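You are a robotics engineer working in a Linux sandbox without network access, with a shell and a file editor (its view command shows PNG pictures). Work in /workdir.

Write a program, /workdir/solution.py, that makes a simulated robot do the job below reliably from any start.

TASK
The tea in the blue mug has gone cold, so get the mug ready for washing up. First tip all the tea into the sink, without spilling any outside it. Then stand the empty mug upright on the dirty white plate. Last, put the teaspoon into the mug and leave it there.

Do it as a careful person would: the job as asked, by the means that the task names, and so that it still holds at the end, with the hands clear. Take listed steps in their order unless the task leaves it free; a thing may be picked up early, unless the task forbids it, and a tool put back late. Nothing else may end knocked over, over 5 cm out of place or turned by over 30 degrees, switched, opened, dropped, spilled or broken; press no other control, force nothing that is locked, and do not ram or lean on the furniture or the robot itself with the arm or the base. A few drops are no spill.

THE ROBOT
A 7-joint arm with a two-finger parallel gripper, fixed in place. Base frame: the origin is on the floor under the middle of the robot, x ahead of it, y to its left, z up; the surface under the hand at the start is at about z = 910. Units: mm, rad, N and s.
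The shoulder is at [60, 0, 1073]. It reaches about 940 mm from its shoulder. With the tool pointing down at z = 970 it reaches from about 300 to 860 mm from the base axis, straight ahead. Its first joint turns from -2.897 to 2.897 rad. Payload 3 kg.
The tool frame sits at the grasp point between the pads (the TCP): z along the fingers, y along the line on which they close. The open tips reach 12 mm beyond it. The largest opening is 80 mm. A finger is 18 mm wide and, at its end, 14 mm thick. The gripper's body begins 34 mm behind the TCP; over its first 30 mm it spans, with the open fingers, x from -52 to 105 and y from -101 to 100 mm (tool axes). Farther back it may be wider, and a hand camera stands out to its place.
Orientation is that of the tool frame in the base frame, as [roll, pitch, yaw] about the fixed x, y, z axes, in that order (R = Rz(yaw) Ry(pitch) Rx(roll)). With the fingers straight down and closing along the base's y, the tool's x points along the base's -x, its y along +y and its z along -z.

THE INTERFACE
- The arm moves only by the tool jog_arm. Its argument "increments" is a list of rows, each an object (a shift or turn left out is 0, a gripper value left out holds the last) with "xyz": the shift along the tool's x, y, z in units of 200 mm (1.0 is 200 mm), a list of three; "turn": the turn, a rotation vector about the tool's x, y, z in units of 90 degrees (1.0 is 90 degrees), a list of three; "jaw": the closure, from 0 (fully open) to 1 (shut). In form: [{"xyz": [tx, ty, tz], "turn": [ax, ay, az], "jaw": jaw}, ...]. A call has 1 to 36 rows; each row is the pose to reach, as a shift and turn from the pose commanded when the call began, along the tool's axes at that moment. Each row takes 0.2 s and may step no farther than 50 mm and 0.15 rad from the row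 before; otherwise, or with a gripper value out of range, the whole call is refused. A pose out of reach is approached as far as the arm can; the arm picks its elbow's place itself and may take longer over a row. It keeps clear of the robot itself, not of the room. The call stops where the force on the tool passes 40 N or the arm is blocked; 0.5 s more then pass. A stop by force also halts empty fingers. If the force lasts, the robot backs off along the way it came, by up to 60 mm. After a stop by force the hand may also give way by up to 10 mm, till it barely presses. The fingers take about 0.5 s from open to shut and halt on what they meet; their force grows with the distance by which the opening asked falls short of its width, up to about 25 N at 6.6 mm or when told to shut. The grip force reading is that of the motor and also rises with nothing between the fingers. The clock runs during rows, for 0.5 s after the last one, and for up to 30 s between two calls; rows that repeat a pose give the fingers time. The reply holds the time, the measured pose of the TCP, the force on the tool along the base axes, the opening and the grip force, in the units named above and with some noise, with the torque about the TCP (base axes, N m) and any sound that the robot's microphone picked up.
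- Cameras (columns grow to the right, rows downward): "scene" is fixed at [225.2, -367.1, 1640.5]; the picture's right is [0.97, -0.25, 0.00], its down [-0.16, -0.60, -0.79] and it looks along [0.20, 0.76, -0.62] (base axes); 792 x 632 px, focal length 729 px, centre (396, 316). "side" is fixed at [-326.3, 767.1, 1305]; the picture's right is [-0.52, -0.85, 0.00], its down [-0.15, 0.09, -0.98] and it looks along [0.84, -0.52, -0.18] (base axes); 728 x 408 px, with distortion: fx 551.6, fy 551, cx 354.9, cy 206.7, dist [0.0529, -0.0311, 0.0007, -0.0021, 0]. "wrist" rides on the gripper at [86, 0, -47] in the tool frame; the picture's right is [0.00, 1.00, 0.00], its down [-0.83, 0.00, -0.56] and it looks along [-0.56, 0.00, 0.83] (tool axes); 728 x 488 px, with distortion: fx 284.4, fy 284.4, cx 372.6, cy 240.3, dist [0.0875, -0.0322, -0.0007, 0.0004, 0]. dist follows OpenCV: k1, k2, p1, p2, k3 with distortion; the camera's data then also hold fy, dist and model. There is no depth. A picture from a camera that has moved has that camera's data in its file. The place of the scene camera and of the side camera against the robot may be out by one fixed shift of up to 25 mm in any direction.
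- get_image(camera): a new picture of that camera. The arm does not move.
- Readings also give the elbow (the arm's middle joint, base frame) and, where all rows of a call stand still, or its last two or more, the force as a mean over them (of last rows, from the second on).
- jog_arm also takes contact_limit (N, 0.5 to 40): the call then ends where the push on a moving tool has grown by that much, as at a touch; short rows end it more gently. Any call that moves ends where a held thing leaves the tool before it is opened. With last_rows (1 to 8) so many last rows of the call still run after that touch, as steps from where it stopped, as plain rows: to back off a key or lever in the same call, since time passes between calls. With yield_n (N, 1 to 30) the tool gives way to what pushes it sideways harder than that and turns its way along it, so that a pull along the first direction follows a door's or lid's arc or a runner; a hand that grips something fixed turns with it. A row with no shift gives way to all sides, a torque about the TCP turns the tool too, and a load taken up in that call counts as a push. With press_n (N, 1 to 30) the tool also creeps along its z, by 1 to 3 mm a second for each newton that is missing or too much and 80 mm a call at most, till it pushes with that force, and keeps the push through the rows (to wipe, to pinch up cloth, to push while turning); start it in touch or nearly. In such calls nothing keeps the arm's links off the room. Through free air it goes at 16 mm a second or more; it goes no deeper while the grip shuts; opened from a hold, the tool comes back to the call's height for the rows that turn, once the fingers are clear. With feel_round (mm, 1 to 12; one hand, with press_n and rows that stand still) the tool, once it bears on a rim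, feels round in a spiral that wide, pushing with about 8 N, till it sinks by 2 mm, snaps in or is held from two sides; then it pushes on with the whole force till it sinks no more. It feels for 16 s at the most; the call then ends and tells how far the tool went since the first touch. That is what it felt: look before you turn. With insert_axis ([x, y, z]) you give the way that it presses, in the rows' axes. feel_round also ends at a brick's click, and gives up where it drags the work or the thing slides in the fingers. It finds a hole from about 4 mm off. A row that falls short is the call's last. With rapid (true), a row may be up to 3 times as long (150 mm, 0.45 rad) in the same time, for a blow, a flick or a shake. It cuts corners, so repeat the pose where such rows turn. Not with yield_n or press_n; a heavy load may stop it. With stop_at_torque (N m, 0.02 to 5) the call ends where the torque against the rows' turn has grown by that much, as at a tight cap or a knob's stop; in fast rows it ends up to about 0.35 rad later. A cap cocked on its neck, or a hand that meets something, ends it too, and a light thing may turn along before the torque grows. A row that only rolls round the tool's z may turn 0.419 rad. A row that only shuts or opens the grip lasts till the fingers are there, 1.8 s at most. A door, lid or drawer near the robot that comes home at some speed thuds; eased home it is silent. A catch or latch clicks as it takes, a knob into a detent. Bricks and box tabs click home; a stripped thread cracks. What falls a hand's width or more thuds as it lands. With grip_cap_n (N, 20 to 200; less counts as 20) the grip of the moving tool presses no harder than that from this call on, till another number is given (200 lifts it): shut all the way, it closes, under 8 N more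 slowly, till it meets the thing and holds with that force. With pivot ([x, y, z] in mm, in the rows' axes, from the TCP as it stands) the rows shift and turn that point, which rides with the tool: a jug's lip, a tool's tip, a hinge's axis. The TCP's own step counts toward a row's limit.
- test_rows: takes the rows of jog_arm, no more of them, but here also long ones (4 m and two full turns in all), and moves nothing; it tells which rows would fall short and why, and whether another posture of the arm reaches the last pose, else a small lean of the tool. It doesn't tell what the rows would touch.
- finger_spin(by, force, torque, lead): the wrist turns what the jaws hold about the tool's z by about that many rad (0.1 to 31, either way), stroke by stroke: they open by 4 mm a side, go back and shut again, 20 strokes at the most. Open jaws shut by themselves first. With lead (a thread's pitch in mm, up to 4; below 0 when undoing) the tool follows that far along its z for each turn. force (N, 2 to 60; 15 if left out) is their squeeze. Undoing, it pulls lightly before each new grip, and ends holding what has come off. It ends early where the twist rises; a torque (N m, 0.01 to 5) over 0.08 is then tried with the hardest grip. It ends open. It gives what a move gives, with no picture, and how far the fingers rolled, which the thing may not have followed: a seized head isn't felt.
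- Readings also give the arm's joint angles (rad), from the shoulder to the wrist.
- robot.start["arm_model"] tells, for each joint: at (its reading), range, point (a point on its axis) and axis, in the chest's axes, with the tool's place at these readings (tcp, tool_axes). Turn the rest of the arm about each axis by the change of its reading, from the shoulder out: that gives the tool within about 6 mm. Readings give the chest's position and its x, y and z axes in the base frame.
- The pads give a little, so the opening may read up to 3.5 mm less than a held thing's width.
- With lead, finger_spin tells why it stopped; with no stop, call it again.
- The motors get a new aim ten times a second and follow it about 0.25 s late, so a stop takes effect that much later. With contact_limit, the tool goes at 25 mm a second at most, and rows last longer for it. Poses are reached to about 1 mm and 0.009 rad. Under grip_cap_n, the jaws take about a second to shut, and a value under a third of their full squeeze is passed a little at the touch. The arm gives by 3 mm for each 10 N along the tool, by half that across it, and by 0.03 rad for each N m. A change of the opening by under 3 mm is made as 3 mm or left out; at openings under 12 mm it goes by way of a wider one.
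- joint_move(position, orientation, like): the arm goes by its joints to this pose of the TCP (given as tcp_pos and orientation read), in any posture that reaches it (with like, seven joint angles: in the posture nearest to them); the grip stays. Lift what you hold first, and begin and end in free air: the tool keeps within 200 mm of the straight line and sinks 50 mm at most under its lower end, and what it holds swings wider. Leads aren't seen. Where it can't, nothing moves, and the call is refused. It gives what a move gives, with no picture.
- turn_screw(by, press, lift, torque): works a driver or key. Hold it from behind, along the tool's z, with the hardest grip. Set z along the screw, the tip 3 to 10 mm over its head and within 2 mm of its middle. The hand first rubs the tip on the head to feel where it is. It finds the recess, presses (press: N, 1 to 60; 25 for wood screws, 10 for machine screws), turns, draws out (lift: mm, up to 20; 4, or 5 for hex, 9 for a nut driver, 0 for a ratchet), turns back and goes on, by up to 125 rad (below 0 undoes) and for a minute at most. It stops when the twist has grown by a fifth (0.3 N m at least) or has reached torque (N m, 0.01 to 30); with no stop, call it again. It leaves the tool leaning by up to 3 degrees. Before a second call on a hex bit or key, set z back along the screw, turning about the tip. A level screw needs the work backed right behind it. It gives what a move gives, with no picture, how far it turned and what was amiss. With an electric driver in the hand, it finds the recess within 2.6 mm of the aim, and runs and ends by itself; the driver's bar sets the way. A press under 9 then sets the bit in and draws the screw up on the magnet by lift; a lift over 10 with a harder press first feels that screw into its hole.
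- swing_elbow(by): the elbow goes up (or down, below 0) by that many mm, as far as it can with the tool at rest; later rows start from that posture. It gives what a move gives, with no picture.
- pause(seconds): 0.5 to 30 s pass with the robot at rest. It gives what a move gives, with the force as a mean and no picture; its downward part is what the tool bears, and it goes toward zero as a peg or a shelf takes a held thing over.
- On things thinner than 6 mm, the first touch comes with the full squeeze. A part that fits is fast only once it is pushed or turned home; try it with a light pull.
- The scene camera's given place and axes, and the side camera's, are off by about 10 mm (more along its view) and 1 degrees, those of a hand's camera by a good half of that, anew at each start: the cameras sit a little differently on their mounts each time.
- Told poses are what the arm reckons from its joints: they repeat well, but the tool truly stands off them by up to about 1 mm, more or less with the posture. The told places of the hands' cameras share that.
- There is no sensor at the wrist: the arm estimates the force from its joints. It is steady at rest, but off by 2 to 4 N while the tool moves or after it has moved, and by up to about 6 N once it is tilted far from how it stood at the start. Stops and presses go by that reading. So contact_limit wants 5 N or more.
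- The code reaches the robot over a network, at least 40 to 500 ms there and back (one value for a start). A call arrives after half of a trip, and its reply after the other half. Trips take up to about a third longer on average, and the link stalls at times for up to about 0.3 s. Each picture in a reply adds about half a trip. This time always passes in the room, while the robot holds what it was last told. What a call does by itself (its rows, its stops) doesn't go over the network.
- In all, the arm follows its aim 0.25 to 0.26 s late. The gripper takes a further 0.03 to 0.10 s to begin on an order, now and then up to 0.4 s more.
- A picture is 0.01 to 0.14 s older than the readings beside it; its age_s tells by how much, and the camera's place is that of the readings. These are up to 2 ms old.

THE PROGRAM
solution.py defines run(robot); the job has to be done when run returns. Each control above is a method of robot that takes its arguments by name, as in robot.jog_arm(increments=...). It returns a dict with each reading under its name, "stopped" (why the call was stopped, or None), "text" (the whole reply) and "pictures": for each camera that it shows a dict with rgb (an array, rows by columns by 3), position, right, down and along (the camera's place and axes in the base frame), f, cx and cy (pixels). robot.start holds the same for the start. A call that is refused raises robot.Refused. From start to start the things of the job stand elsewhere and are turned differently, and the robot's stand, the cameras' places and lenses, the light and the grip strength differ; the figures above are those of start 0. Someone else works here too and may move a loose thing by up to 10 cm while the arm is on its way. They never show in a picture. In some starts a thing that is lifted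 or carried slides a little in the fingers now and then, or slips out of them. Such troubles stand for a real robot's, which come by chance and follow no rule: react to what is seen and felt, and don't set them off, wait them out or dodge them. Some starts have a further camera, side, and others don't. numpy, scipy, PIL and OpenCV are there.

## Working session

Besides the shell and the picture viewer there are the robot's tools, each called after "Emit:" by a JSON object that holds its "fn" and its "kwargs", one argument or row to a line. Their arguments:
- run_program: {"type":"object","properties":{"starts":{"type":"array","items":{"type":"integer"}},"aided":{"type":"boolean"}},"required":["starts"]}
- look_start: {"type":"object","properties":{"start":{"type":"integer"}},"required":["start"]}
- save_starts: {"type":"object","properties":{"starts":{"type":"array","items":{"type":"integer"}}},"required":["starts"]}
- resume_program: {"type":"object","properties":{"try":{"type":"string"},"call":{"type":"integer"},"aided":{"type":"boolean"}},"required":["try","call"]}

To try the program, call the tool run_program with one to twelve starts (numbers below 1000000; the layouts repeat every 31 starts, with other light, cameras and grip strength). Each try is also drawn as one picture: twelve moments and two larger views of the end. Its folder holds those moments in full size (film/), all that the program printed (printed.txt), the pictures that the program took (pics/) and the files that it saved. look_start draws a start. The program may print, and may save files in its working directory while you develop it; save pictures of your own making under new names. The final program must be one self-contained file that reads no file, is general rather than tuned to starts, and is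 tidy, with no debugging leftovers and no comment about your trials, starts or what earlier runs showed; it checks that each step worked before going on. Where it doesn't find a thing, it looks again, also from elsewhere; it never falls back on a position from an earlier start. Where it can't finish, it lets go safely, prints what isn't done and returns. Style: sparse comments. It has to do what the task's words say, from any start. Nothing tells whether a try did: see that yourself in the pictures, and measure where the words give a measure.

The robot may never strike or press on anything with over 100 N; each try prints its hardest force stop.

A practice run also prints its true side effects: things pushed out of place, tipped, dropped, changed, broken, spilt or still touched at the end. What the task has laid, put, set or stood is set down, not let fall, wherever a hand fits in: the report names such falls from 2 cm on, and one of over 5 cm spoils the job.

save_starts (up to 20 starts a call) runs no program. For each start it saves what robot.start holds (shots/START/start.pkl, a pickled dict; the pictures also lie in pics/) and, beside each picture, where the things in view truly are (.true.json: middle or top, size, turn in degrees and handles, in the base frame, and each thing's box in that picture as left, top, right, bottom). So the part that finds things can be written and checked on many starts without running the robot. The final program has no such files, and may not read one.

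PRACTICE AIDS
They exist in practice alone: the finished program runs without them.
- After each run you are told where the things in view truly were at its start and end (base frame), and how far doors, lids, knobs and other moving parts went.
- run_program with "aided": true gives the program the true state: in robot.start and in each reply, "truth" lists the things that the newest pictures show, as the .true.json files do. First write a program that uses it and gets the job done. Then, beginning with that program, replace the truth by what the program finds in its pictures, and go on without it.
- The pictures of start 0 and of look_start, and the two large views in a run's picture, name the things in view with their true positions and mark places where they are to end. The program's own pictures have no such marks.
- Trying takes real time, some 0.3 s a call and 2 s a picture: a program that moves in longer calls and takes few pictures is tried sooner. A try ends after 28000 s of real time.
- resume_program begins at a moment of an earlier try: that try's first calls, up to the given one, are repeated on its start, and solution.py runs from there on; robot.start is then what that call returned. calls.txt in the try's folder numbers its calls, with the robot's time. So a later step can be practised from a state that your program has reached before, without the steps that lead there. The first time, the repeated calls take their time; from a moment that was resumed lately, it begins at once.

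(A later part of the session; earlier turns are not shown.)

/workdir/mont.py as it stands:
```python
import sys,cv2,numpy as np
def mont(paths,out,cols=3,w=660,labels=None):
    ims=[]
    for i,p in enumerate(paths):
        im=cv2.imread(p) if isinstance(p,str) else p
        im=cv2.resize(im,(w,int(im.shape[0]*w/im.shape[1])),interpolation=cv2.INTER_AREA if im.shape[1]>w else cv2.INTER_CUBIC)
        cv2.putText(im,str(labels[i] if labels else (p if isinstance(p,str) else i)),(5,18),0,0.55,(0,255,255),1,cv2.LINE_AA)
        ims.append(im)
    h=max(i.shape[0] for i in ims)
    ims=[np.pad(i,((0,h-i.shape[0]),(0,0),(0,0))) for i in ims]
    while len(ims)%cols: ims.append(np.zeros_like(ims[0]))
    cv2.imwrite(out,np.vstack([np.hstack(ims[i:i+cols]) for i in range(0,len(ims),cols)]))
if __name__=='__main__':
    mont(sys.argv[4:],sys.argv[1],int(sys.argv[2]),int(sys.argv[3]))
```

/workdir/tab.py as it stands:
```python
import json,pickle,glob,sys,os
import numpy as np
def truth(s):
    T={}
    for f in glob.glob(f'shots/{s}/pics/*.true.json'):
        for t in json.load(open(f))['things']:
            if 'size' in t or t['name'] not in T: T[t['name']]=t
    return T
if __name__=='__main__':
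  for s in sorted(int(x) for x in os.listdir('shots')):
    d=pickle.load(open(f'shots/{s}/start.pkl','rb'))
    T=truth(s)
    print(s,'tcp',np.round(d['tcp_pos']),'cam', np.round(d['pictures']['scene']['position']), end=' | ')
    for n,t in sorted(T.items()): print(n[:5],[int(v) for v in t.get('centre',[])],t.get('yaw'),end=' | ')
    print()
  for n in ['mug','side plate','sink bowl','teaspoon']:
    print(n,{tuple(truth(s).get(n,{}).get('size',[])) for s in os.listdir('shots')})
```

View /workdir/v/a.png

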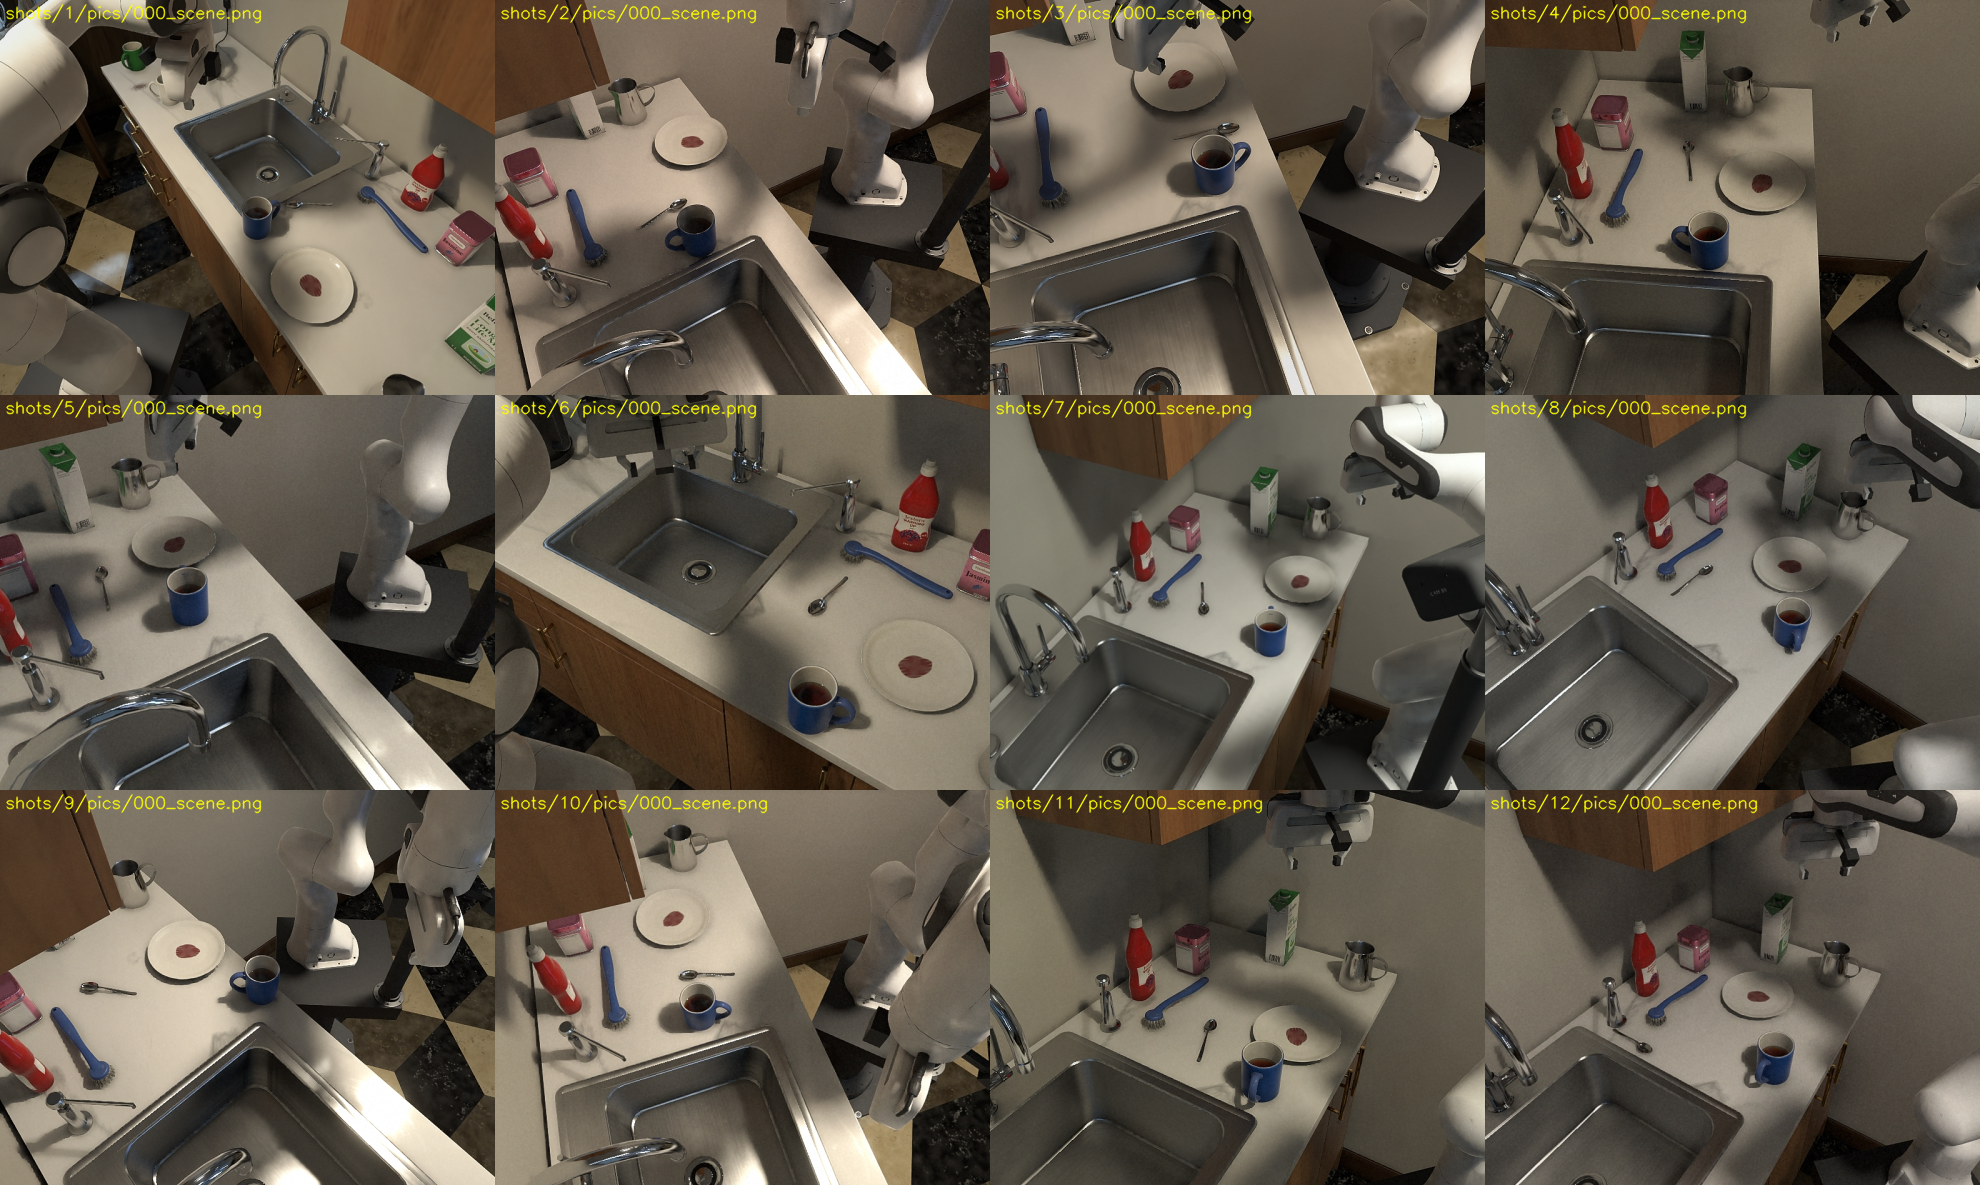

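View /workdir/v/b.png

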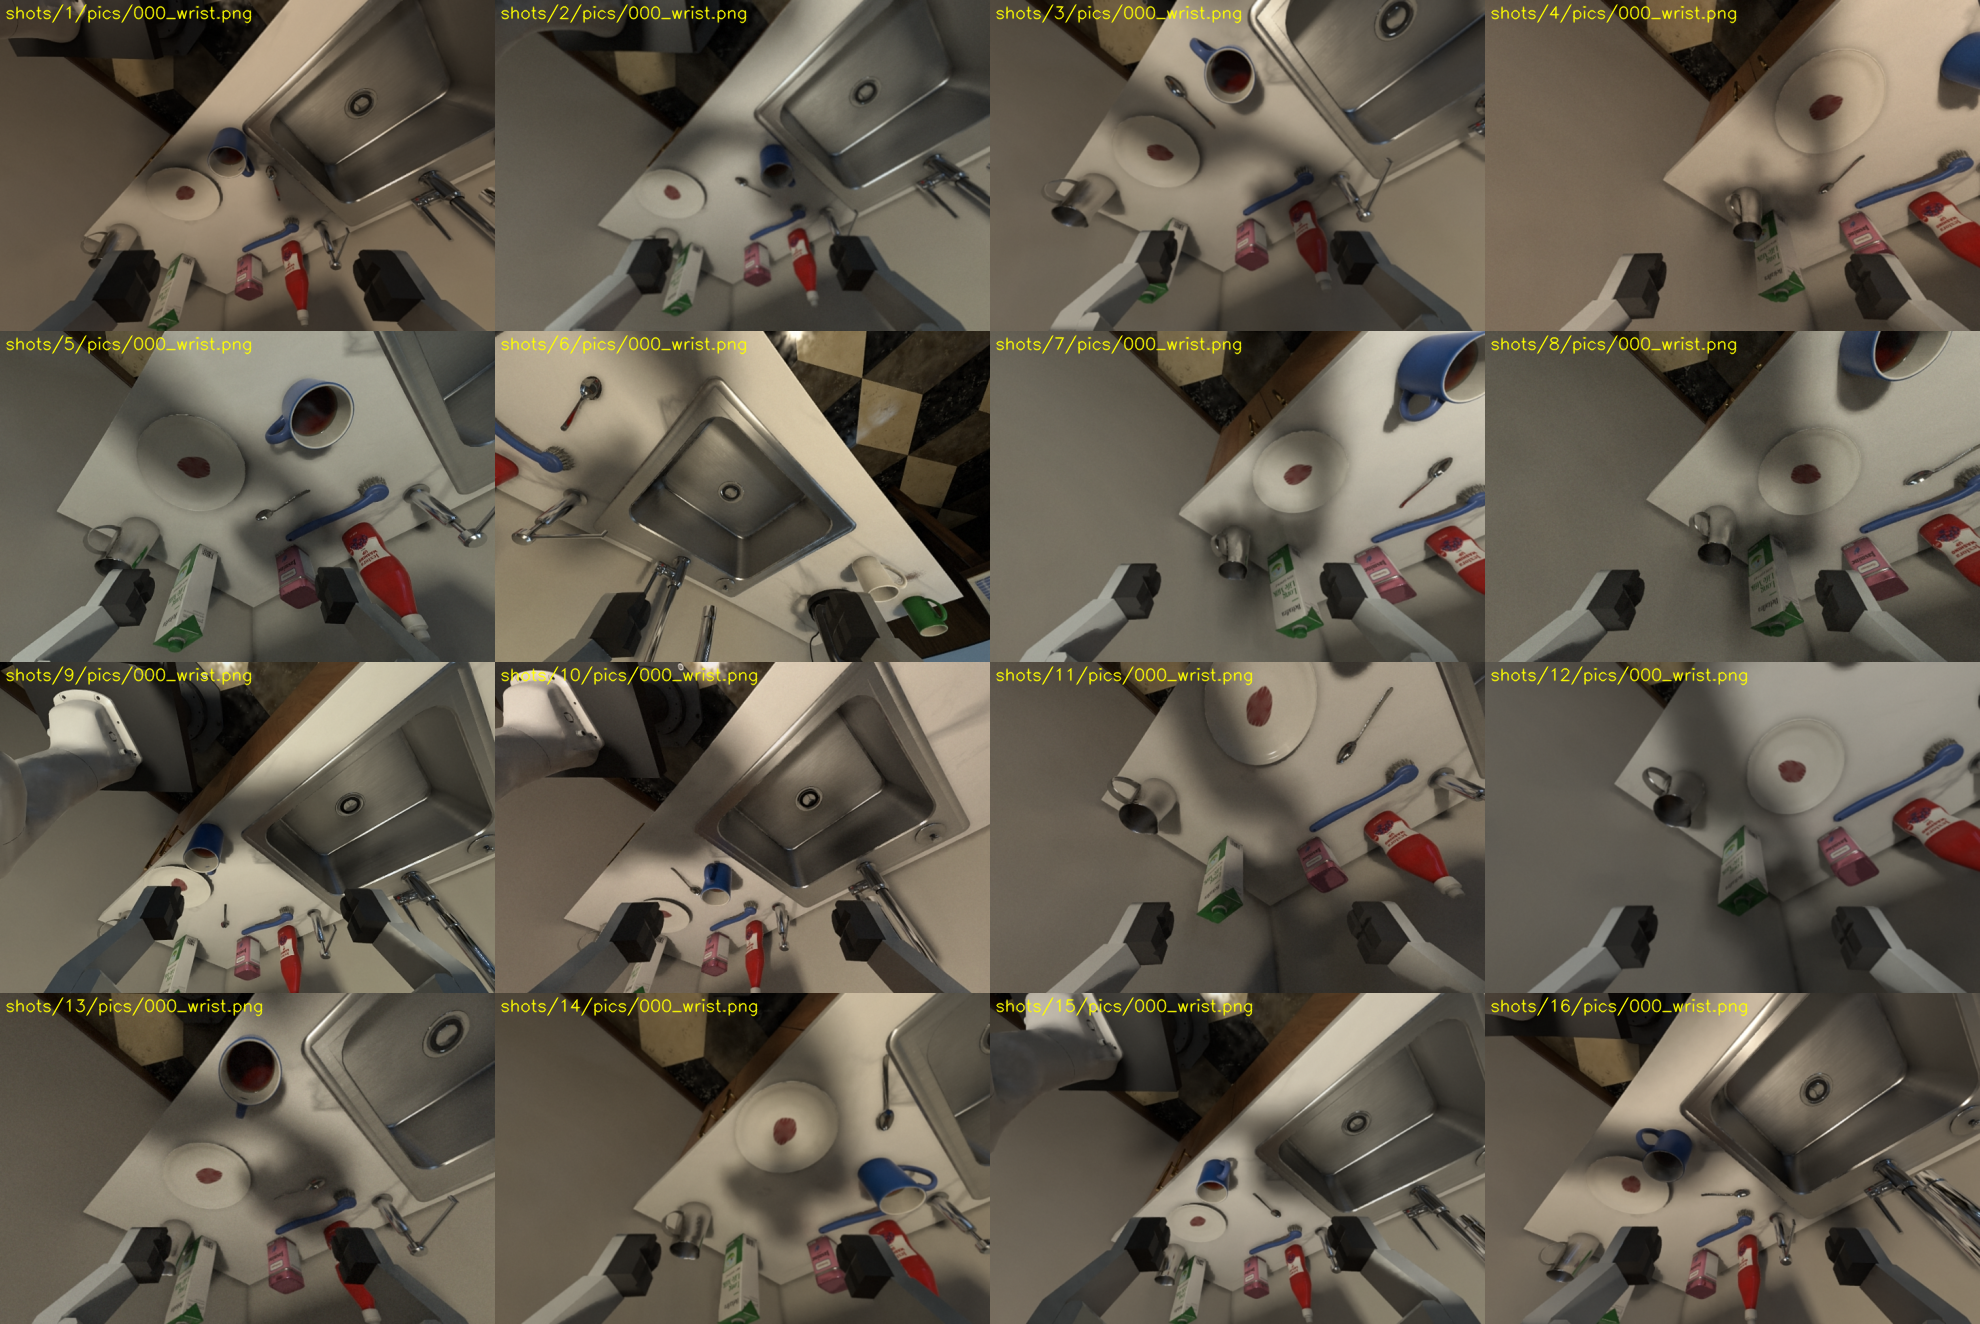

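```bash
cd /workdir && cat > base.py <<'E'
import math, pickle
import numpy as np
from scipy.spatial.transform import Rotation as Rot
def rv(v): return Rot.from_rotvec(np.asarray(v,float)).as_matrix()
def down(yaw):
    "tool pointing down, tool x at this yaw"
    c,s=math.cos(yaw),math.sin(yaw)
    return np.array([[c,s,0],[s,-c,0],[0,0,-1.0]])
class Arm:
    def __init__(s,robot):
        s.robot=robot; s.T={}; s.take(robot.start); s.n=0
    def take(s,r):
        s.r=r; s.p=np.array(r['tcp_pos'],float); s.R=Rot.from_euler('xyz',r['orientation']).as_matrix(); s.q=np.array(r['joint angles'])
        for t in r.get('truth',[]) or []:
            s.T[t['name']]=t
        return r
    def rows(s,poses):
        return [{'xyz':(s.R.T@(p-s.p)/200).tolist(),'turn':(Rot.from_matrix(s.R.T@R).as_rotvec()/(math.pi/2)).tolist()} for p,R in poses]
    def follow(s,poses,jaw=None,**kw):
        for i in range(0,len(poses),36):
            rows=s.rows(poses[i:i+36])
            if jaw is not None:
                for r in rows: r['jaw']=jaw
            r=s.take(s.robot.jog_arm(increments=rows,**kw))
            if r['stopped']: print('STOP',r['stopped']); return r
        return r
    def line(s,p,R=None,step=35,turn=0.12,smooth=True):
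        R=s.R if R is None else R; p=np.asarray(p,float)
        w=Rot.from_matrix(s.R.T@R).as_rotvec()
        k=math.pi/2 if smooth else 1
        n=max(1,math.ceil(k*np.linalg.norm(p-s.p)/step),math.ceil(k*np.linalg.norm(w)/turn))
        t=np.arange(1,n+1)/n
        if smooth: t=(1-np.cos(t*math.pi))/2
        return [(s.p+(p-s.p)*u,s.R@rv(w*u)) for u in t]
    def go(s,p,R=None,step=35,turn=0.12,**kw):
        return s.follow(s.line(p,R,step,turn),**kw)
    def jaw(s,v,**kw):
        return s.take(s.robot.jog_arm(increments=[{'jaw':v}],**kw))
    def pic(s,cam='wrist'):
        r=s.take(s.robot.get_image(camera=cam)); return r['pictures'][cam]
    def say(s,tag):
        r=s.r; print(tag,'t',r['clock'],'p',r['tcp_pos'],'o',r['orientation'],'F',r['force'],'M',r['wrist_torque'],'w',r['width'],r['gripper_force'],'q',r['joint angles'],r['stopped'])
E
cat > ex1.py <<'E'
def run(robot):
    a=Arm(robot)
    print(robot.start['truth'])
    m=a.T['mug']; h=np.array(m['handles'][0]); c=np.array(m['centre']); u=np.array([math.cos(math.radians(m['yaw'])),math.sin(math.radians(m['yaw'])),0])
    c=c-19*u; c[2]=1005
    r=a.go(c+[0,0,120],down(math.pi)); print(r['text']); print(r.keys(), r['pictures'].keys())
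    a.pic()
    r=a.go(c+[0,0,40],down(math.pi)); a.pic(); a.say('a')
    a.pic('scene')
    print(robot.test_rows(increments=a.rows([(a.p+[700,0,0],a.R)])))
    # side view of the mug
    R=down(math.radians(234)); 
    r=a.go(c+[-70,-100,40],R@rv([0,-0.3,0])); a.pic(); a.say('b')
    r=a.go(c+[0,0,120],down(math.pi))
    s=np.array(a.T['teaspoon']['centre'])
    a.go(s+[0,0,200],down(math.radians(200)))
    a.go(s+[0,0,80]); a.pic(); a.say('c')
    a.go(s+[0,0,30]); a.pic(); a.say('c')
    a.go(s+[0,0,200])
    s=np.array(a.T['side plate']['centre'])
    a.go(s+[0,0,150],down(math.pi)); a.pic(); a.say('d')
E
cat base.py ex1.py > solution.py
```

```text
(no output)
```

Emit:
{"fn": "run_program", "kwargs": {
  "starts": [0],
  "aided": true
}}

```text
start 0: the program crashed; ended at 3 s after 2 calls; force stops 0; side effects: none; picture: runs/003_start0/film.png
truly, at the start (base frame, mm): mug middle [370.0, 218.0, 957.0], turned 144.0 degrees; sink bowl middle [293.0, 673.0, 752.0], turned -45.0 degrees; side plate middle [564.0, 139.0, 920.0], turned 45.0 degrees; teaspoon middle [602.0, 324.0, 917.0], turned 110.0 degrees
truly, at the end (base frame, mm): mug middle [370.0, 218.0, 957.0], turned 144.0 degrees; sink bowl middle [293.0, 673.0, 752.0], turned -45.0 degrees; side plate middle [564.0, 139.0, 920.0], turned 45.0 degrees; teaspoon middle [602.0, 324.0, 917.0], turned 110.0 degrees; dish brush middle [707.0, 424.0, 930.0], turned 135.0 degrees; steel milk jug middle [677.0, -58.0, 965.0], turned -145.0 degrees
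[{'name': 'mug', 'centre': [370.0, 218.0, 957.0], 'size': [116.0, 78.0, 95.0], 'yaw': 144.0, 'tilt': 0, 'foot_top_z': [910.0, 1005.0], 'handles': [[327.0, 250.0, 965.0]]}, {'name': 'sink bowl', 'centre': [293.0, 673.0, 752.0], 'size': [434.0, 381.0, 316.0], 'yaw': -45.0, 'tilt': 0, 'foot_top_z': [594.0, 910.0]}, {'name': 'side plate', 'centre': [564.0, 139.0, 920.0], 'size': [200.0, 197.0, 20.0], 'yaw': 45.0, 'tilt': 0, 'foot_top_z': [910.0, 930.0]}, {'name': 'teaspoon', 'centre': [602.0, 324.0, 917.0], 'size': [140.0, 29.0, 14.0], 'yaw': 110.0, 'tilt': 0, 'foot_top_z': [910.0, 924.0], 'handles': [[609.0, 306.0, 917.0]]}]
clock: 2.7
tcp_pos: [385.9, 207.0, 1125.4]
orientation: [3.141, 0.0, 3.141]
force: [1.3, 1.5, -0.8]
wrist_torque: [-0.09, 0.25, 0.22]
width: 80.1
gripper_force: 0.1
joint angles: [0.545, -0.538, 0.017, 2.459, 0.01, 1.22, 0.557]
elbow: [-19.0, -45.9, 1387.1]
joints allow a turn about the tool's z of: [1.745, -5.236]
chest position: [0.0, -0.1, 1073.0]
chest axes: [[1.0, 0.0, 0.0], [0.0, 1.0, 0.0], [0.0, 0.0, 1.0]]
dict_keys(['stopped', 'text', 'clock', 'tcp_pos', 'orientation', 'force', 'wrist_torque', 'width', 'gripper_force', 'joint angles', 'elbow', "joints allow a turn about the tool's z of", 'chest position', 'chest axes', 'truth', 'pictures']) dict_keys([])
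Traceback (most recent call last):
  File "solution.py", line 49, in run
    a.pic()
    ~~~~~^^
  File "solution.py", line 40, in pic
    r=s.take(s.robot.get_image(camera=cam)); return r['pictures'][cam]
  File "solution.py", line 13, in take
    s.r=r; s.p=np.array(r['tcp_pos'],float); s.R=Rot.from_euler('xyz',r['orientation']).as_matrix(); s.q=np.array(r['joint angles'])
                        ~^^^^^^^^^^^
KeyError: 'tcp_pos'
```

```bash
cd /workdir && python3 - <<'E'
s=open('base.py').read()
s=s.replace("r=s.take(s.robot.get_image(camera=cam)); return r['pictures'][cam]","r=s.robot.get_image(camera=cam); s.last_pic=r\n        for t in r.get('truth',[]) or []: s.T[t['name']]=t\n        return r['pictures'][cam]")
open('base.py','w').write(s)
s=open('ex1.py').read()
s=s.replace("print(robot.start['truth'])","").replace("print(r['text']); print(r.keys(), r['pictures'].keys())","").replace("    a.pic('scene')\n","    a.pic('scene'); print(a.last_pic.keys(),a.last_pic['text'])\n")
open('ex1.py','w').write(s)
E
cat base.py ex1.py > solution.py
```

```text
(no output)
```

Emit:
{"fn": "run_program", "kwargs": {
  "starts": [0],
  "aided": true
}}

```text
start 0: the program ran to its end; ended at 25 s after 17 calls; force stops 0; side effects: none; picture: runs/004_start0/film.png
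truly, at the start (base frame, mm): mug middle [370.0, 218.0, 957.0], turned 144.0 degrees; sink bowl middle [293.0, 673.0, 752.0], turned -45.0 degrees; side plate middle [564.0, 139.0, 920.0], turned 45.0 degrees; teaspoon middle [602.0, 324.0, 917.0], turned 110.0 degrees
truly, at the end (base frame, mm): mug middle [370.0, 218.0, 957.0], turned 144.0 degrees; sink bowl middle [293.0, 673.0, 752.0], turned -45.0 degrees; side plate middle [564.0, 139.0, 920.0], turned 45.0 degrees; teaspoon middle [602.0, 324.0, 917.0], turned 110.0 degrees; steel milk jug middle [677.0, -58.0, 965.0], turned -145.0 degrees; lid middle [867.0, 103.0, 1111.0], turned -40.0 degrees; long life milk carton middle [867.0, 103.0, 1011.0], turned -40.0 degrees; dish brush middle [707.0, 424.0, 930.0], turned 135.0 degrees; lid middle [867.0, 358.0, 1017.0], turned -45.0 degrees; tea tin middle [867.0, 358.0, 966.0], turned -45.0 degrees; washing-up liquid middle [775.0, 506.0, 1022.0], turned -35.0 degrees
truly, parts that move: soap pump slides from 0 (shut) to 13 (open) mm: -0 at the start, -0 to -0 on the way, -0 at the end
a t 4.4 p [385.5, 206.5, 1044.2] o [3.141, 0.0, 3.141] F [-0.1, 0.1, 0.0] M [0.09, -0.03, 0.23] w 80.1 0.0 q [0.564, -0.468, 0.002, 2.618, 0.002, 0.993, 0.564] None
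dict_keys(['stopped', 'text', 'taken', 'truth', 'pictures']) taken
{'stopped': None, 'text': 'would fall short: row 1 (row 1: the arm is stretched; short by 268.0 mm and 0.0 rad; no clear posture reaches the last pose from here)', 'would fall short': 'row 1 (row 1: the arm is stretched; short by 268.0 mm and 0.0 rad; no clear posture reaches the last pose from here)', 'truth': [{'name': 'mug', 'centre': [370.0, 218.0, 957.0], 'size': [116.0, 78.0, 95.0], 'yaw': 144.0, 'tilt': 0, 'foot_top_z': [910.0, 1005.0], 'handles': [[327.0, 250.0, 965.0]]}, {'name': 'sink bowl', 'centre': [293.0, 673.0, 752.0], 'size': [434.0, 381.0, 316.0], 'yaw': -45.0, 'tilt': 0, 'foot_top_z': [594.0, 910.0]}, {'name': 'side plate', 'centre': [564.0, 139.0, 920.0], 'size': [200.0, 197.0, 20.0], 'yaw': 45.0, 'tilt': 0, 'foot_top_z': [910.0, 930.0]}, {'name': 'teaspoon', 'centre': [602.0, 324.0, 917.0], 'size': [140.0, 29.0, 14.0], 'yaw': 110.0, 'tilt': 0, 'foot_top_z': [910.0, 924.0], 'handles': [[609.0, 306.0, 917.0]]}, {'name': 'dish brush', 'centre': [707.0, 424.0, 930.0], 'size': [250.0, 50.0, 39.0], 'yaw': 135.0, 'tilt': 0, 'foot_top_z': [910.0, 949.0], 'handles': [[754.0, 379.0, 923.0]]}, {'name': 'steel milk jug', 'centre': [677.0, -58.0, 965.0], 'size': [125.0, 86.0, 110.0], 'yaw': -145.0, 'tilt': 0, 'foot_top_z': [910.0, 1020.0], 'handles': [[627.0, -93.0, 980.0]]}], 'pictures': {}}
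b t 8.5 p [315.2, 107.2, 1046.1] o [-3.138, 0.3, -2.197] F [0.8, 1.8, -2.1] M [-0.12, 0.11, -0.07] w 80.1 0.1 q [0.845, -1.267, -0.606, 3.032, -0.538, 1.063, -0.182] None
STOP stopped in row 11: the arm was blocked (hand on something outside); the commanded pose is now the measured one
c t 17.6 p [601.7, 323.7, 997.2] o [-3.138, -0.002, -2.827] F [1.5, -0.5, 0.0] M [0.02, 0.04, 0.09] w 80.1 0.0 q [0.871, 0.34, -0.365, 1.833, 0.138, 0.997, 0.134] None
c t 19.2 p [602.5, 324.1, 946.7] o [-3.138, -0.002, -2.826] F [0.2, 0.3, 1.2] M [0.07, 0.13, 0.11] w 80.1 0.1 q [0.853, 0.408, -0.342, 1.871, 0.168, 0.894, 0.117] None
STOP stopped in row 8: the arm was blocked (hand on something outside); the commanded pose is now the measured one
d t 24.2 p [563.6, 138.9, 1070.1] o [-3.14, 0.002, 3.14] F [-0.2, 1.1, -1.1] M [-0.07, 0.29, 0.01] w 80.1 0.1 q [0.721, -0.08, -0.442, 2.157, -0.042, 1.056, 0.302] None
```

View /workdir/runs/004_start0/film.png

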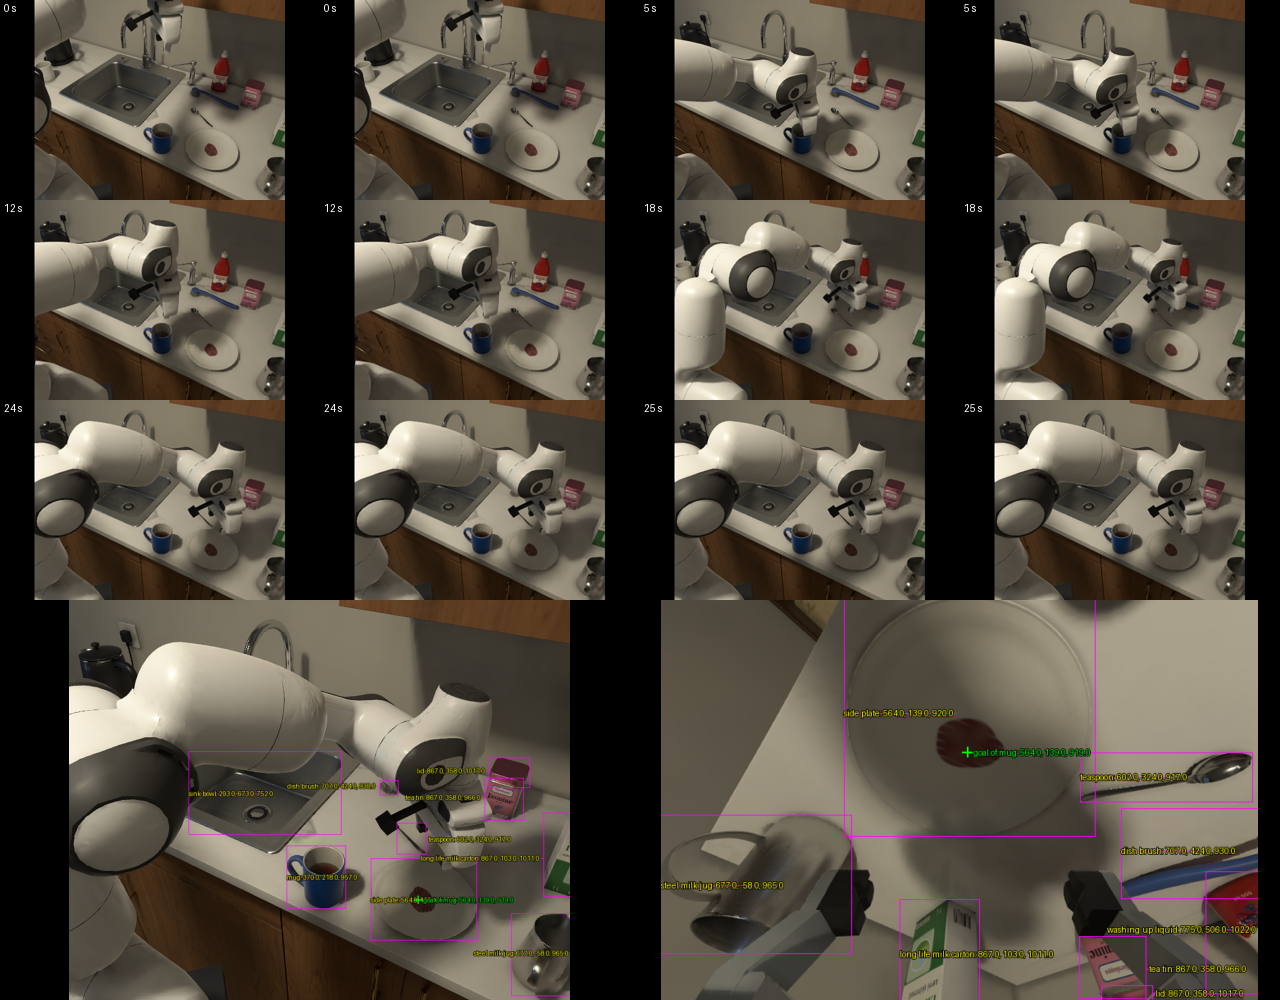

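```bash
cd /workdir && ls -R runs/004_start0 | tr '\n' ' '; cat runs/004_start0/calls.txt | cut -c1-200; python3 mont.py v/a.png 3 660 $(ls runs/004_start0/pics/*wrist.png | tail -6)
```

```text
runs/004_start0: calls.txt film film.png pics printed.txt solution.py  runs/004_start0/film: 00_0s.png 01_0s.png 02_5s.png 03_5s.png 04_12s.png 05_12s.png 06_18s.png 07_18s.png 08_24s.png 09_24s.png 10_25s.png 11_25s.png  runs/004_start0/pics: 000_scene.json 000_scene.png 000_side.json 000_side.png 000_wrist.json 000_wrist.png 002_wrist.json 002_wrist.png 004_wrist.json 004_wrist.png 005_scene.json 005_scene.png 008_wrist.json 008_wrist.png 014_wrist.json 014_wrist.png 016_wrist.json 016_wrist.png 020_wrist.json 020_wrist.png 1 2.7 s jog_arm
2 2.8 s get_image
3 4.4 s jog_arm
4 4.6 s get_image
5 4.9 s get_image
6 5.2 s test_rows
7 8.5 s jog_arm
8 8.7 s get_image
9 12.1 s jog_arm
10 15.7 s jog_arm
11 17.6 s jog_arm
12 17.8 s get_image
13 19.2 s jog_arm
14 19.4 s get_image
15 21.7 s jog_arm
16 24.2 s jog_arm
17 24.4 s get_image
```

View /workdir/v/a.png

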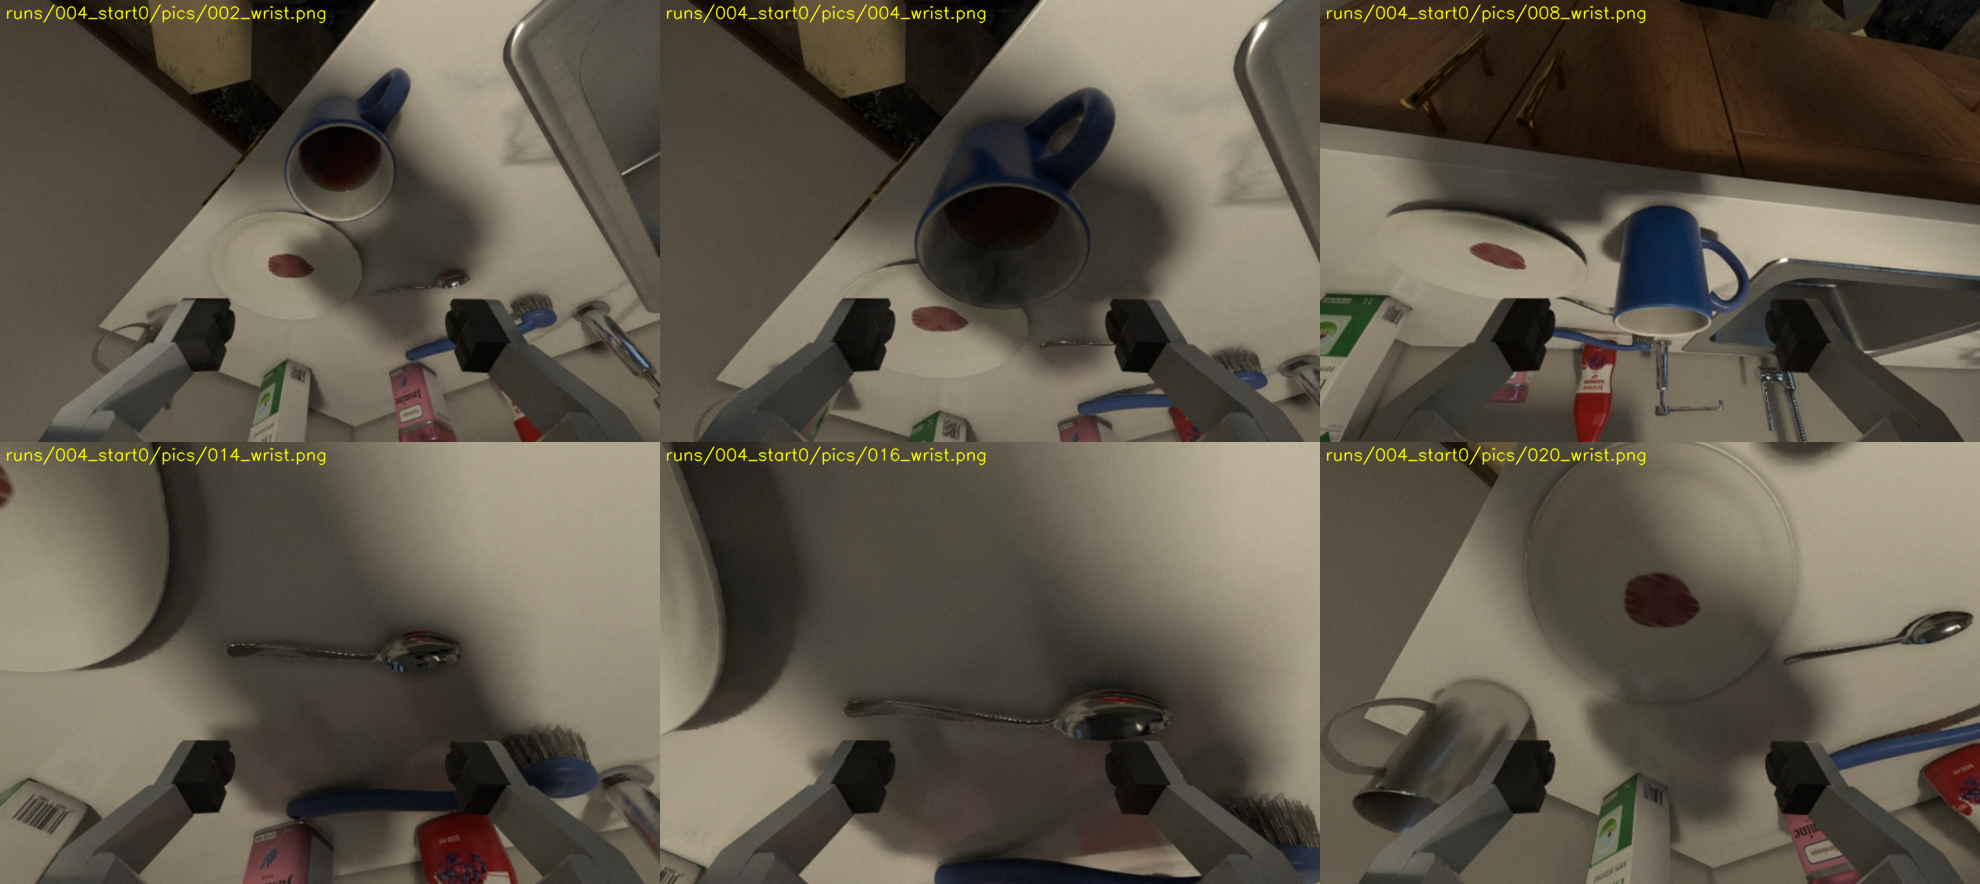

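```bash
cd /workdir && cat > geo.py <<'E'
import numpy as np, cv2, json, pickle, math
from tab import truth
def load(path):
    c=json.load(open(path[:-4]+'.json')); c={k:(np.array(v,float) if isinstance(v,list) else v) for k,v in c.items()}
    c['rgb']=cv2.imread(path)[:,:,::-1].copy(); return c
def proj(c,P):
    d=np.asarray(P,float)-c['position']; z=d@c['along']; x=d@c['right']/z; y=d@c['down']/z
    if 'dist' in c:
        k1,k2,p1,p2,k3=c['dist']; r2=x*x+y*y; s=1+k1*r2+k2*r2*r2+k3*r2**3
        s=np.where(r2>2.6,50,s)
        x,y=x*s+2*p1*x*y+p2*(r2+2*x*x), y*s+p1*(r2+2*y*y)+2*p2*x*y
    u=np.stack([c['cx']+c['f']*x,c['cy']+c.get('fy',c['f'])*y],-1)
    return np.where((z>1)[...,None],u,-1e4)
def ray(c,uv):
    K=np.array([[c['f'],0,c['cx']],[0,c.get('fy',c['f']),c['cy']],[0,0,1]])
    xy=cv2.undistortPointsIter(np.asarray(uv,float).reshape(-1,1,2),K,np.asarray(c.get('dist',np.zeros(5)),float),None,None,(3,30,1e-9)).reshape(-1,2)
    d=xy[:,:1]*c['right']+xy[:,1:]*c['down']+c['along']; return d/np.linalg.norm(d,axis=1)[:,None]
def kframe(s):
    t=truth(s)['sink bowl']; y=math.radians(t['yaw'])
    return np.array([t['centre'][0],t['centre'][1],0.]),np.array([[math.cos(y),-math.sin(y),0],[math.sin(y),math.cos(y),0],[0,0,1]])
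def ortho(c,o,K,z,r=(-350,950),b=(-400,400),res=1.0):
    rr,bb=np.meshgrid(np.arange(r[0],r[1],res),np.arange(b[1],b[0],-res))
    P=np.stack([rr,bb,np.full_like(rr,z)],-1)@K.T+o
    uv=proj(c,P).astype(np.float32)
    return cv2.remap(c['rgb'],uv[...,0],uv[...,1],cv2.INTER_LINEAR)
E
python3 - <<'E'
from geo import *
from mont import mont
ims=[]
for s in range(40):
    o,K=kframe(s)
    for cam in ('scene',):
        ims.append(ortho(load(f'shots/{s}/pics/000_{cam}.png'),o,K,910).astype(np.float32))
A=np.array(ims); A[A.sum(-1)==0]=np.nan
im=np.nan_to_num(np.nanmedian(A[:,::1,::1],0))[:,:,::-1]
im=np.clip(im*1.4,0,255).astype(np.uint8).copy()
for r in range(-300,950,100): cv2.line(im,(r+350,0),(r+350,10),(0,255,255)); cv2.putText(im,str(r),(r+335,25),0,0.4,(0,255,255))
for b in range(-300,400,100): cv2.line(im,(0,400-b),(10,400-b),(0,255,255)); cv2.putText(im,str(b),(12,404-b),0,0.4,(0,255,255))
for s in range(31):
    o,K=kframe(s); T=truth(s)
    f=lambda P:tuple(int(v) for v in ((np.array(P)-o)@K)[:2]*[1,-1]+[350,400])
    m=T['mug']; u=np.array([math.cos(math.radians(m['yaw'])),math.sin(math.radians(m['yaw'])),0]); c=np.array(m['centre'])-19*u
    cv2.circle(im,f(c),4,(255,0,0),-1); cv2.line(im,f(c),f(c+30*u),(255,0,0),1)
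    cv2.circle(im,f(T['side plate']['centre']),4,(0,0,255),-1)
    m=T['teaspoon']; u=np.array([math.cos(math.radians(m['yaw'])),math.sin(math.radians(m['yaw'])),0]); c=np.array(m['centre'])
    cv2.line(im,f(c-70*u),f(c+70*u),(0,160,0),1); cv2.circle(im,f(c+60*u),6,(0,160,0),1); cv2.putText(im,str(s),f(c-70*u),0,0.35,(0,0,0))
cv2.imwrite('v/a.png',im)
mont([f'shots/{s}/pics/000_side.png' for s in (1,2,3,4,5,6)],'v/b.png',2,728)
E
```

```text
(no output)
```

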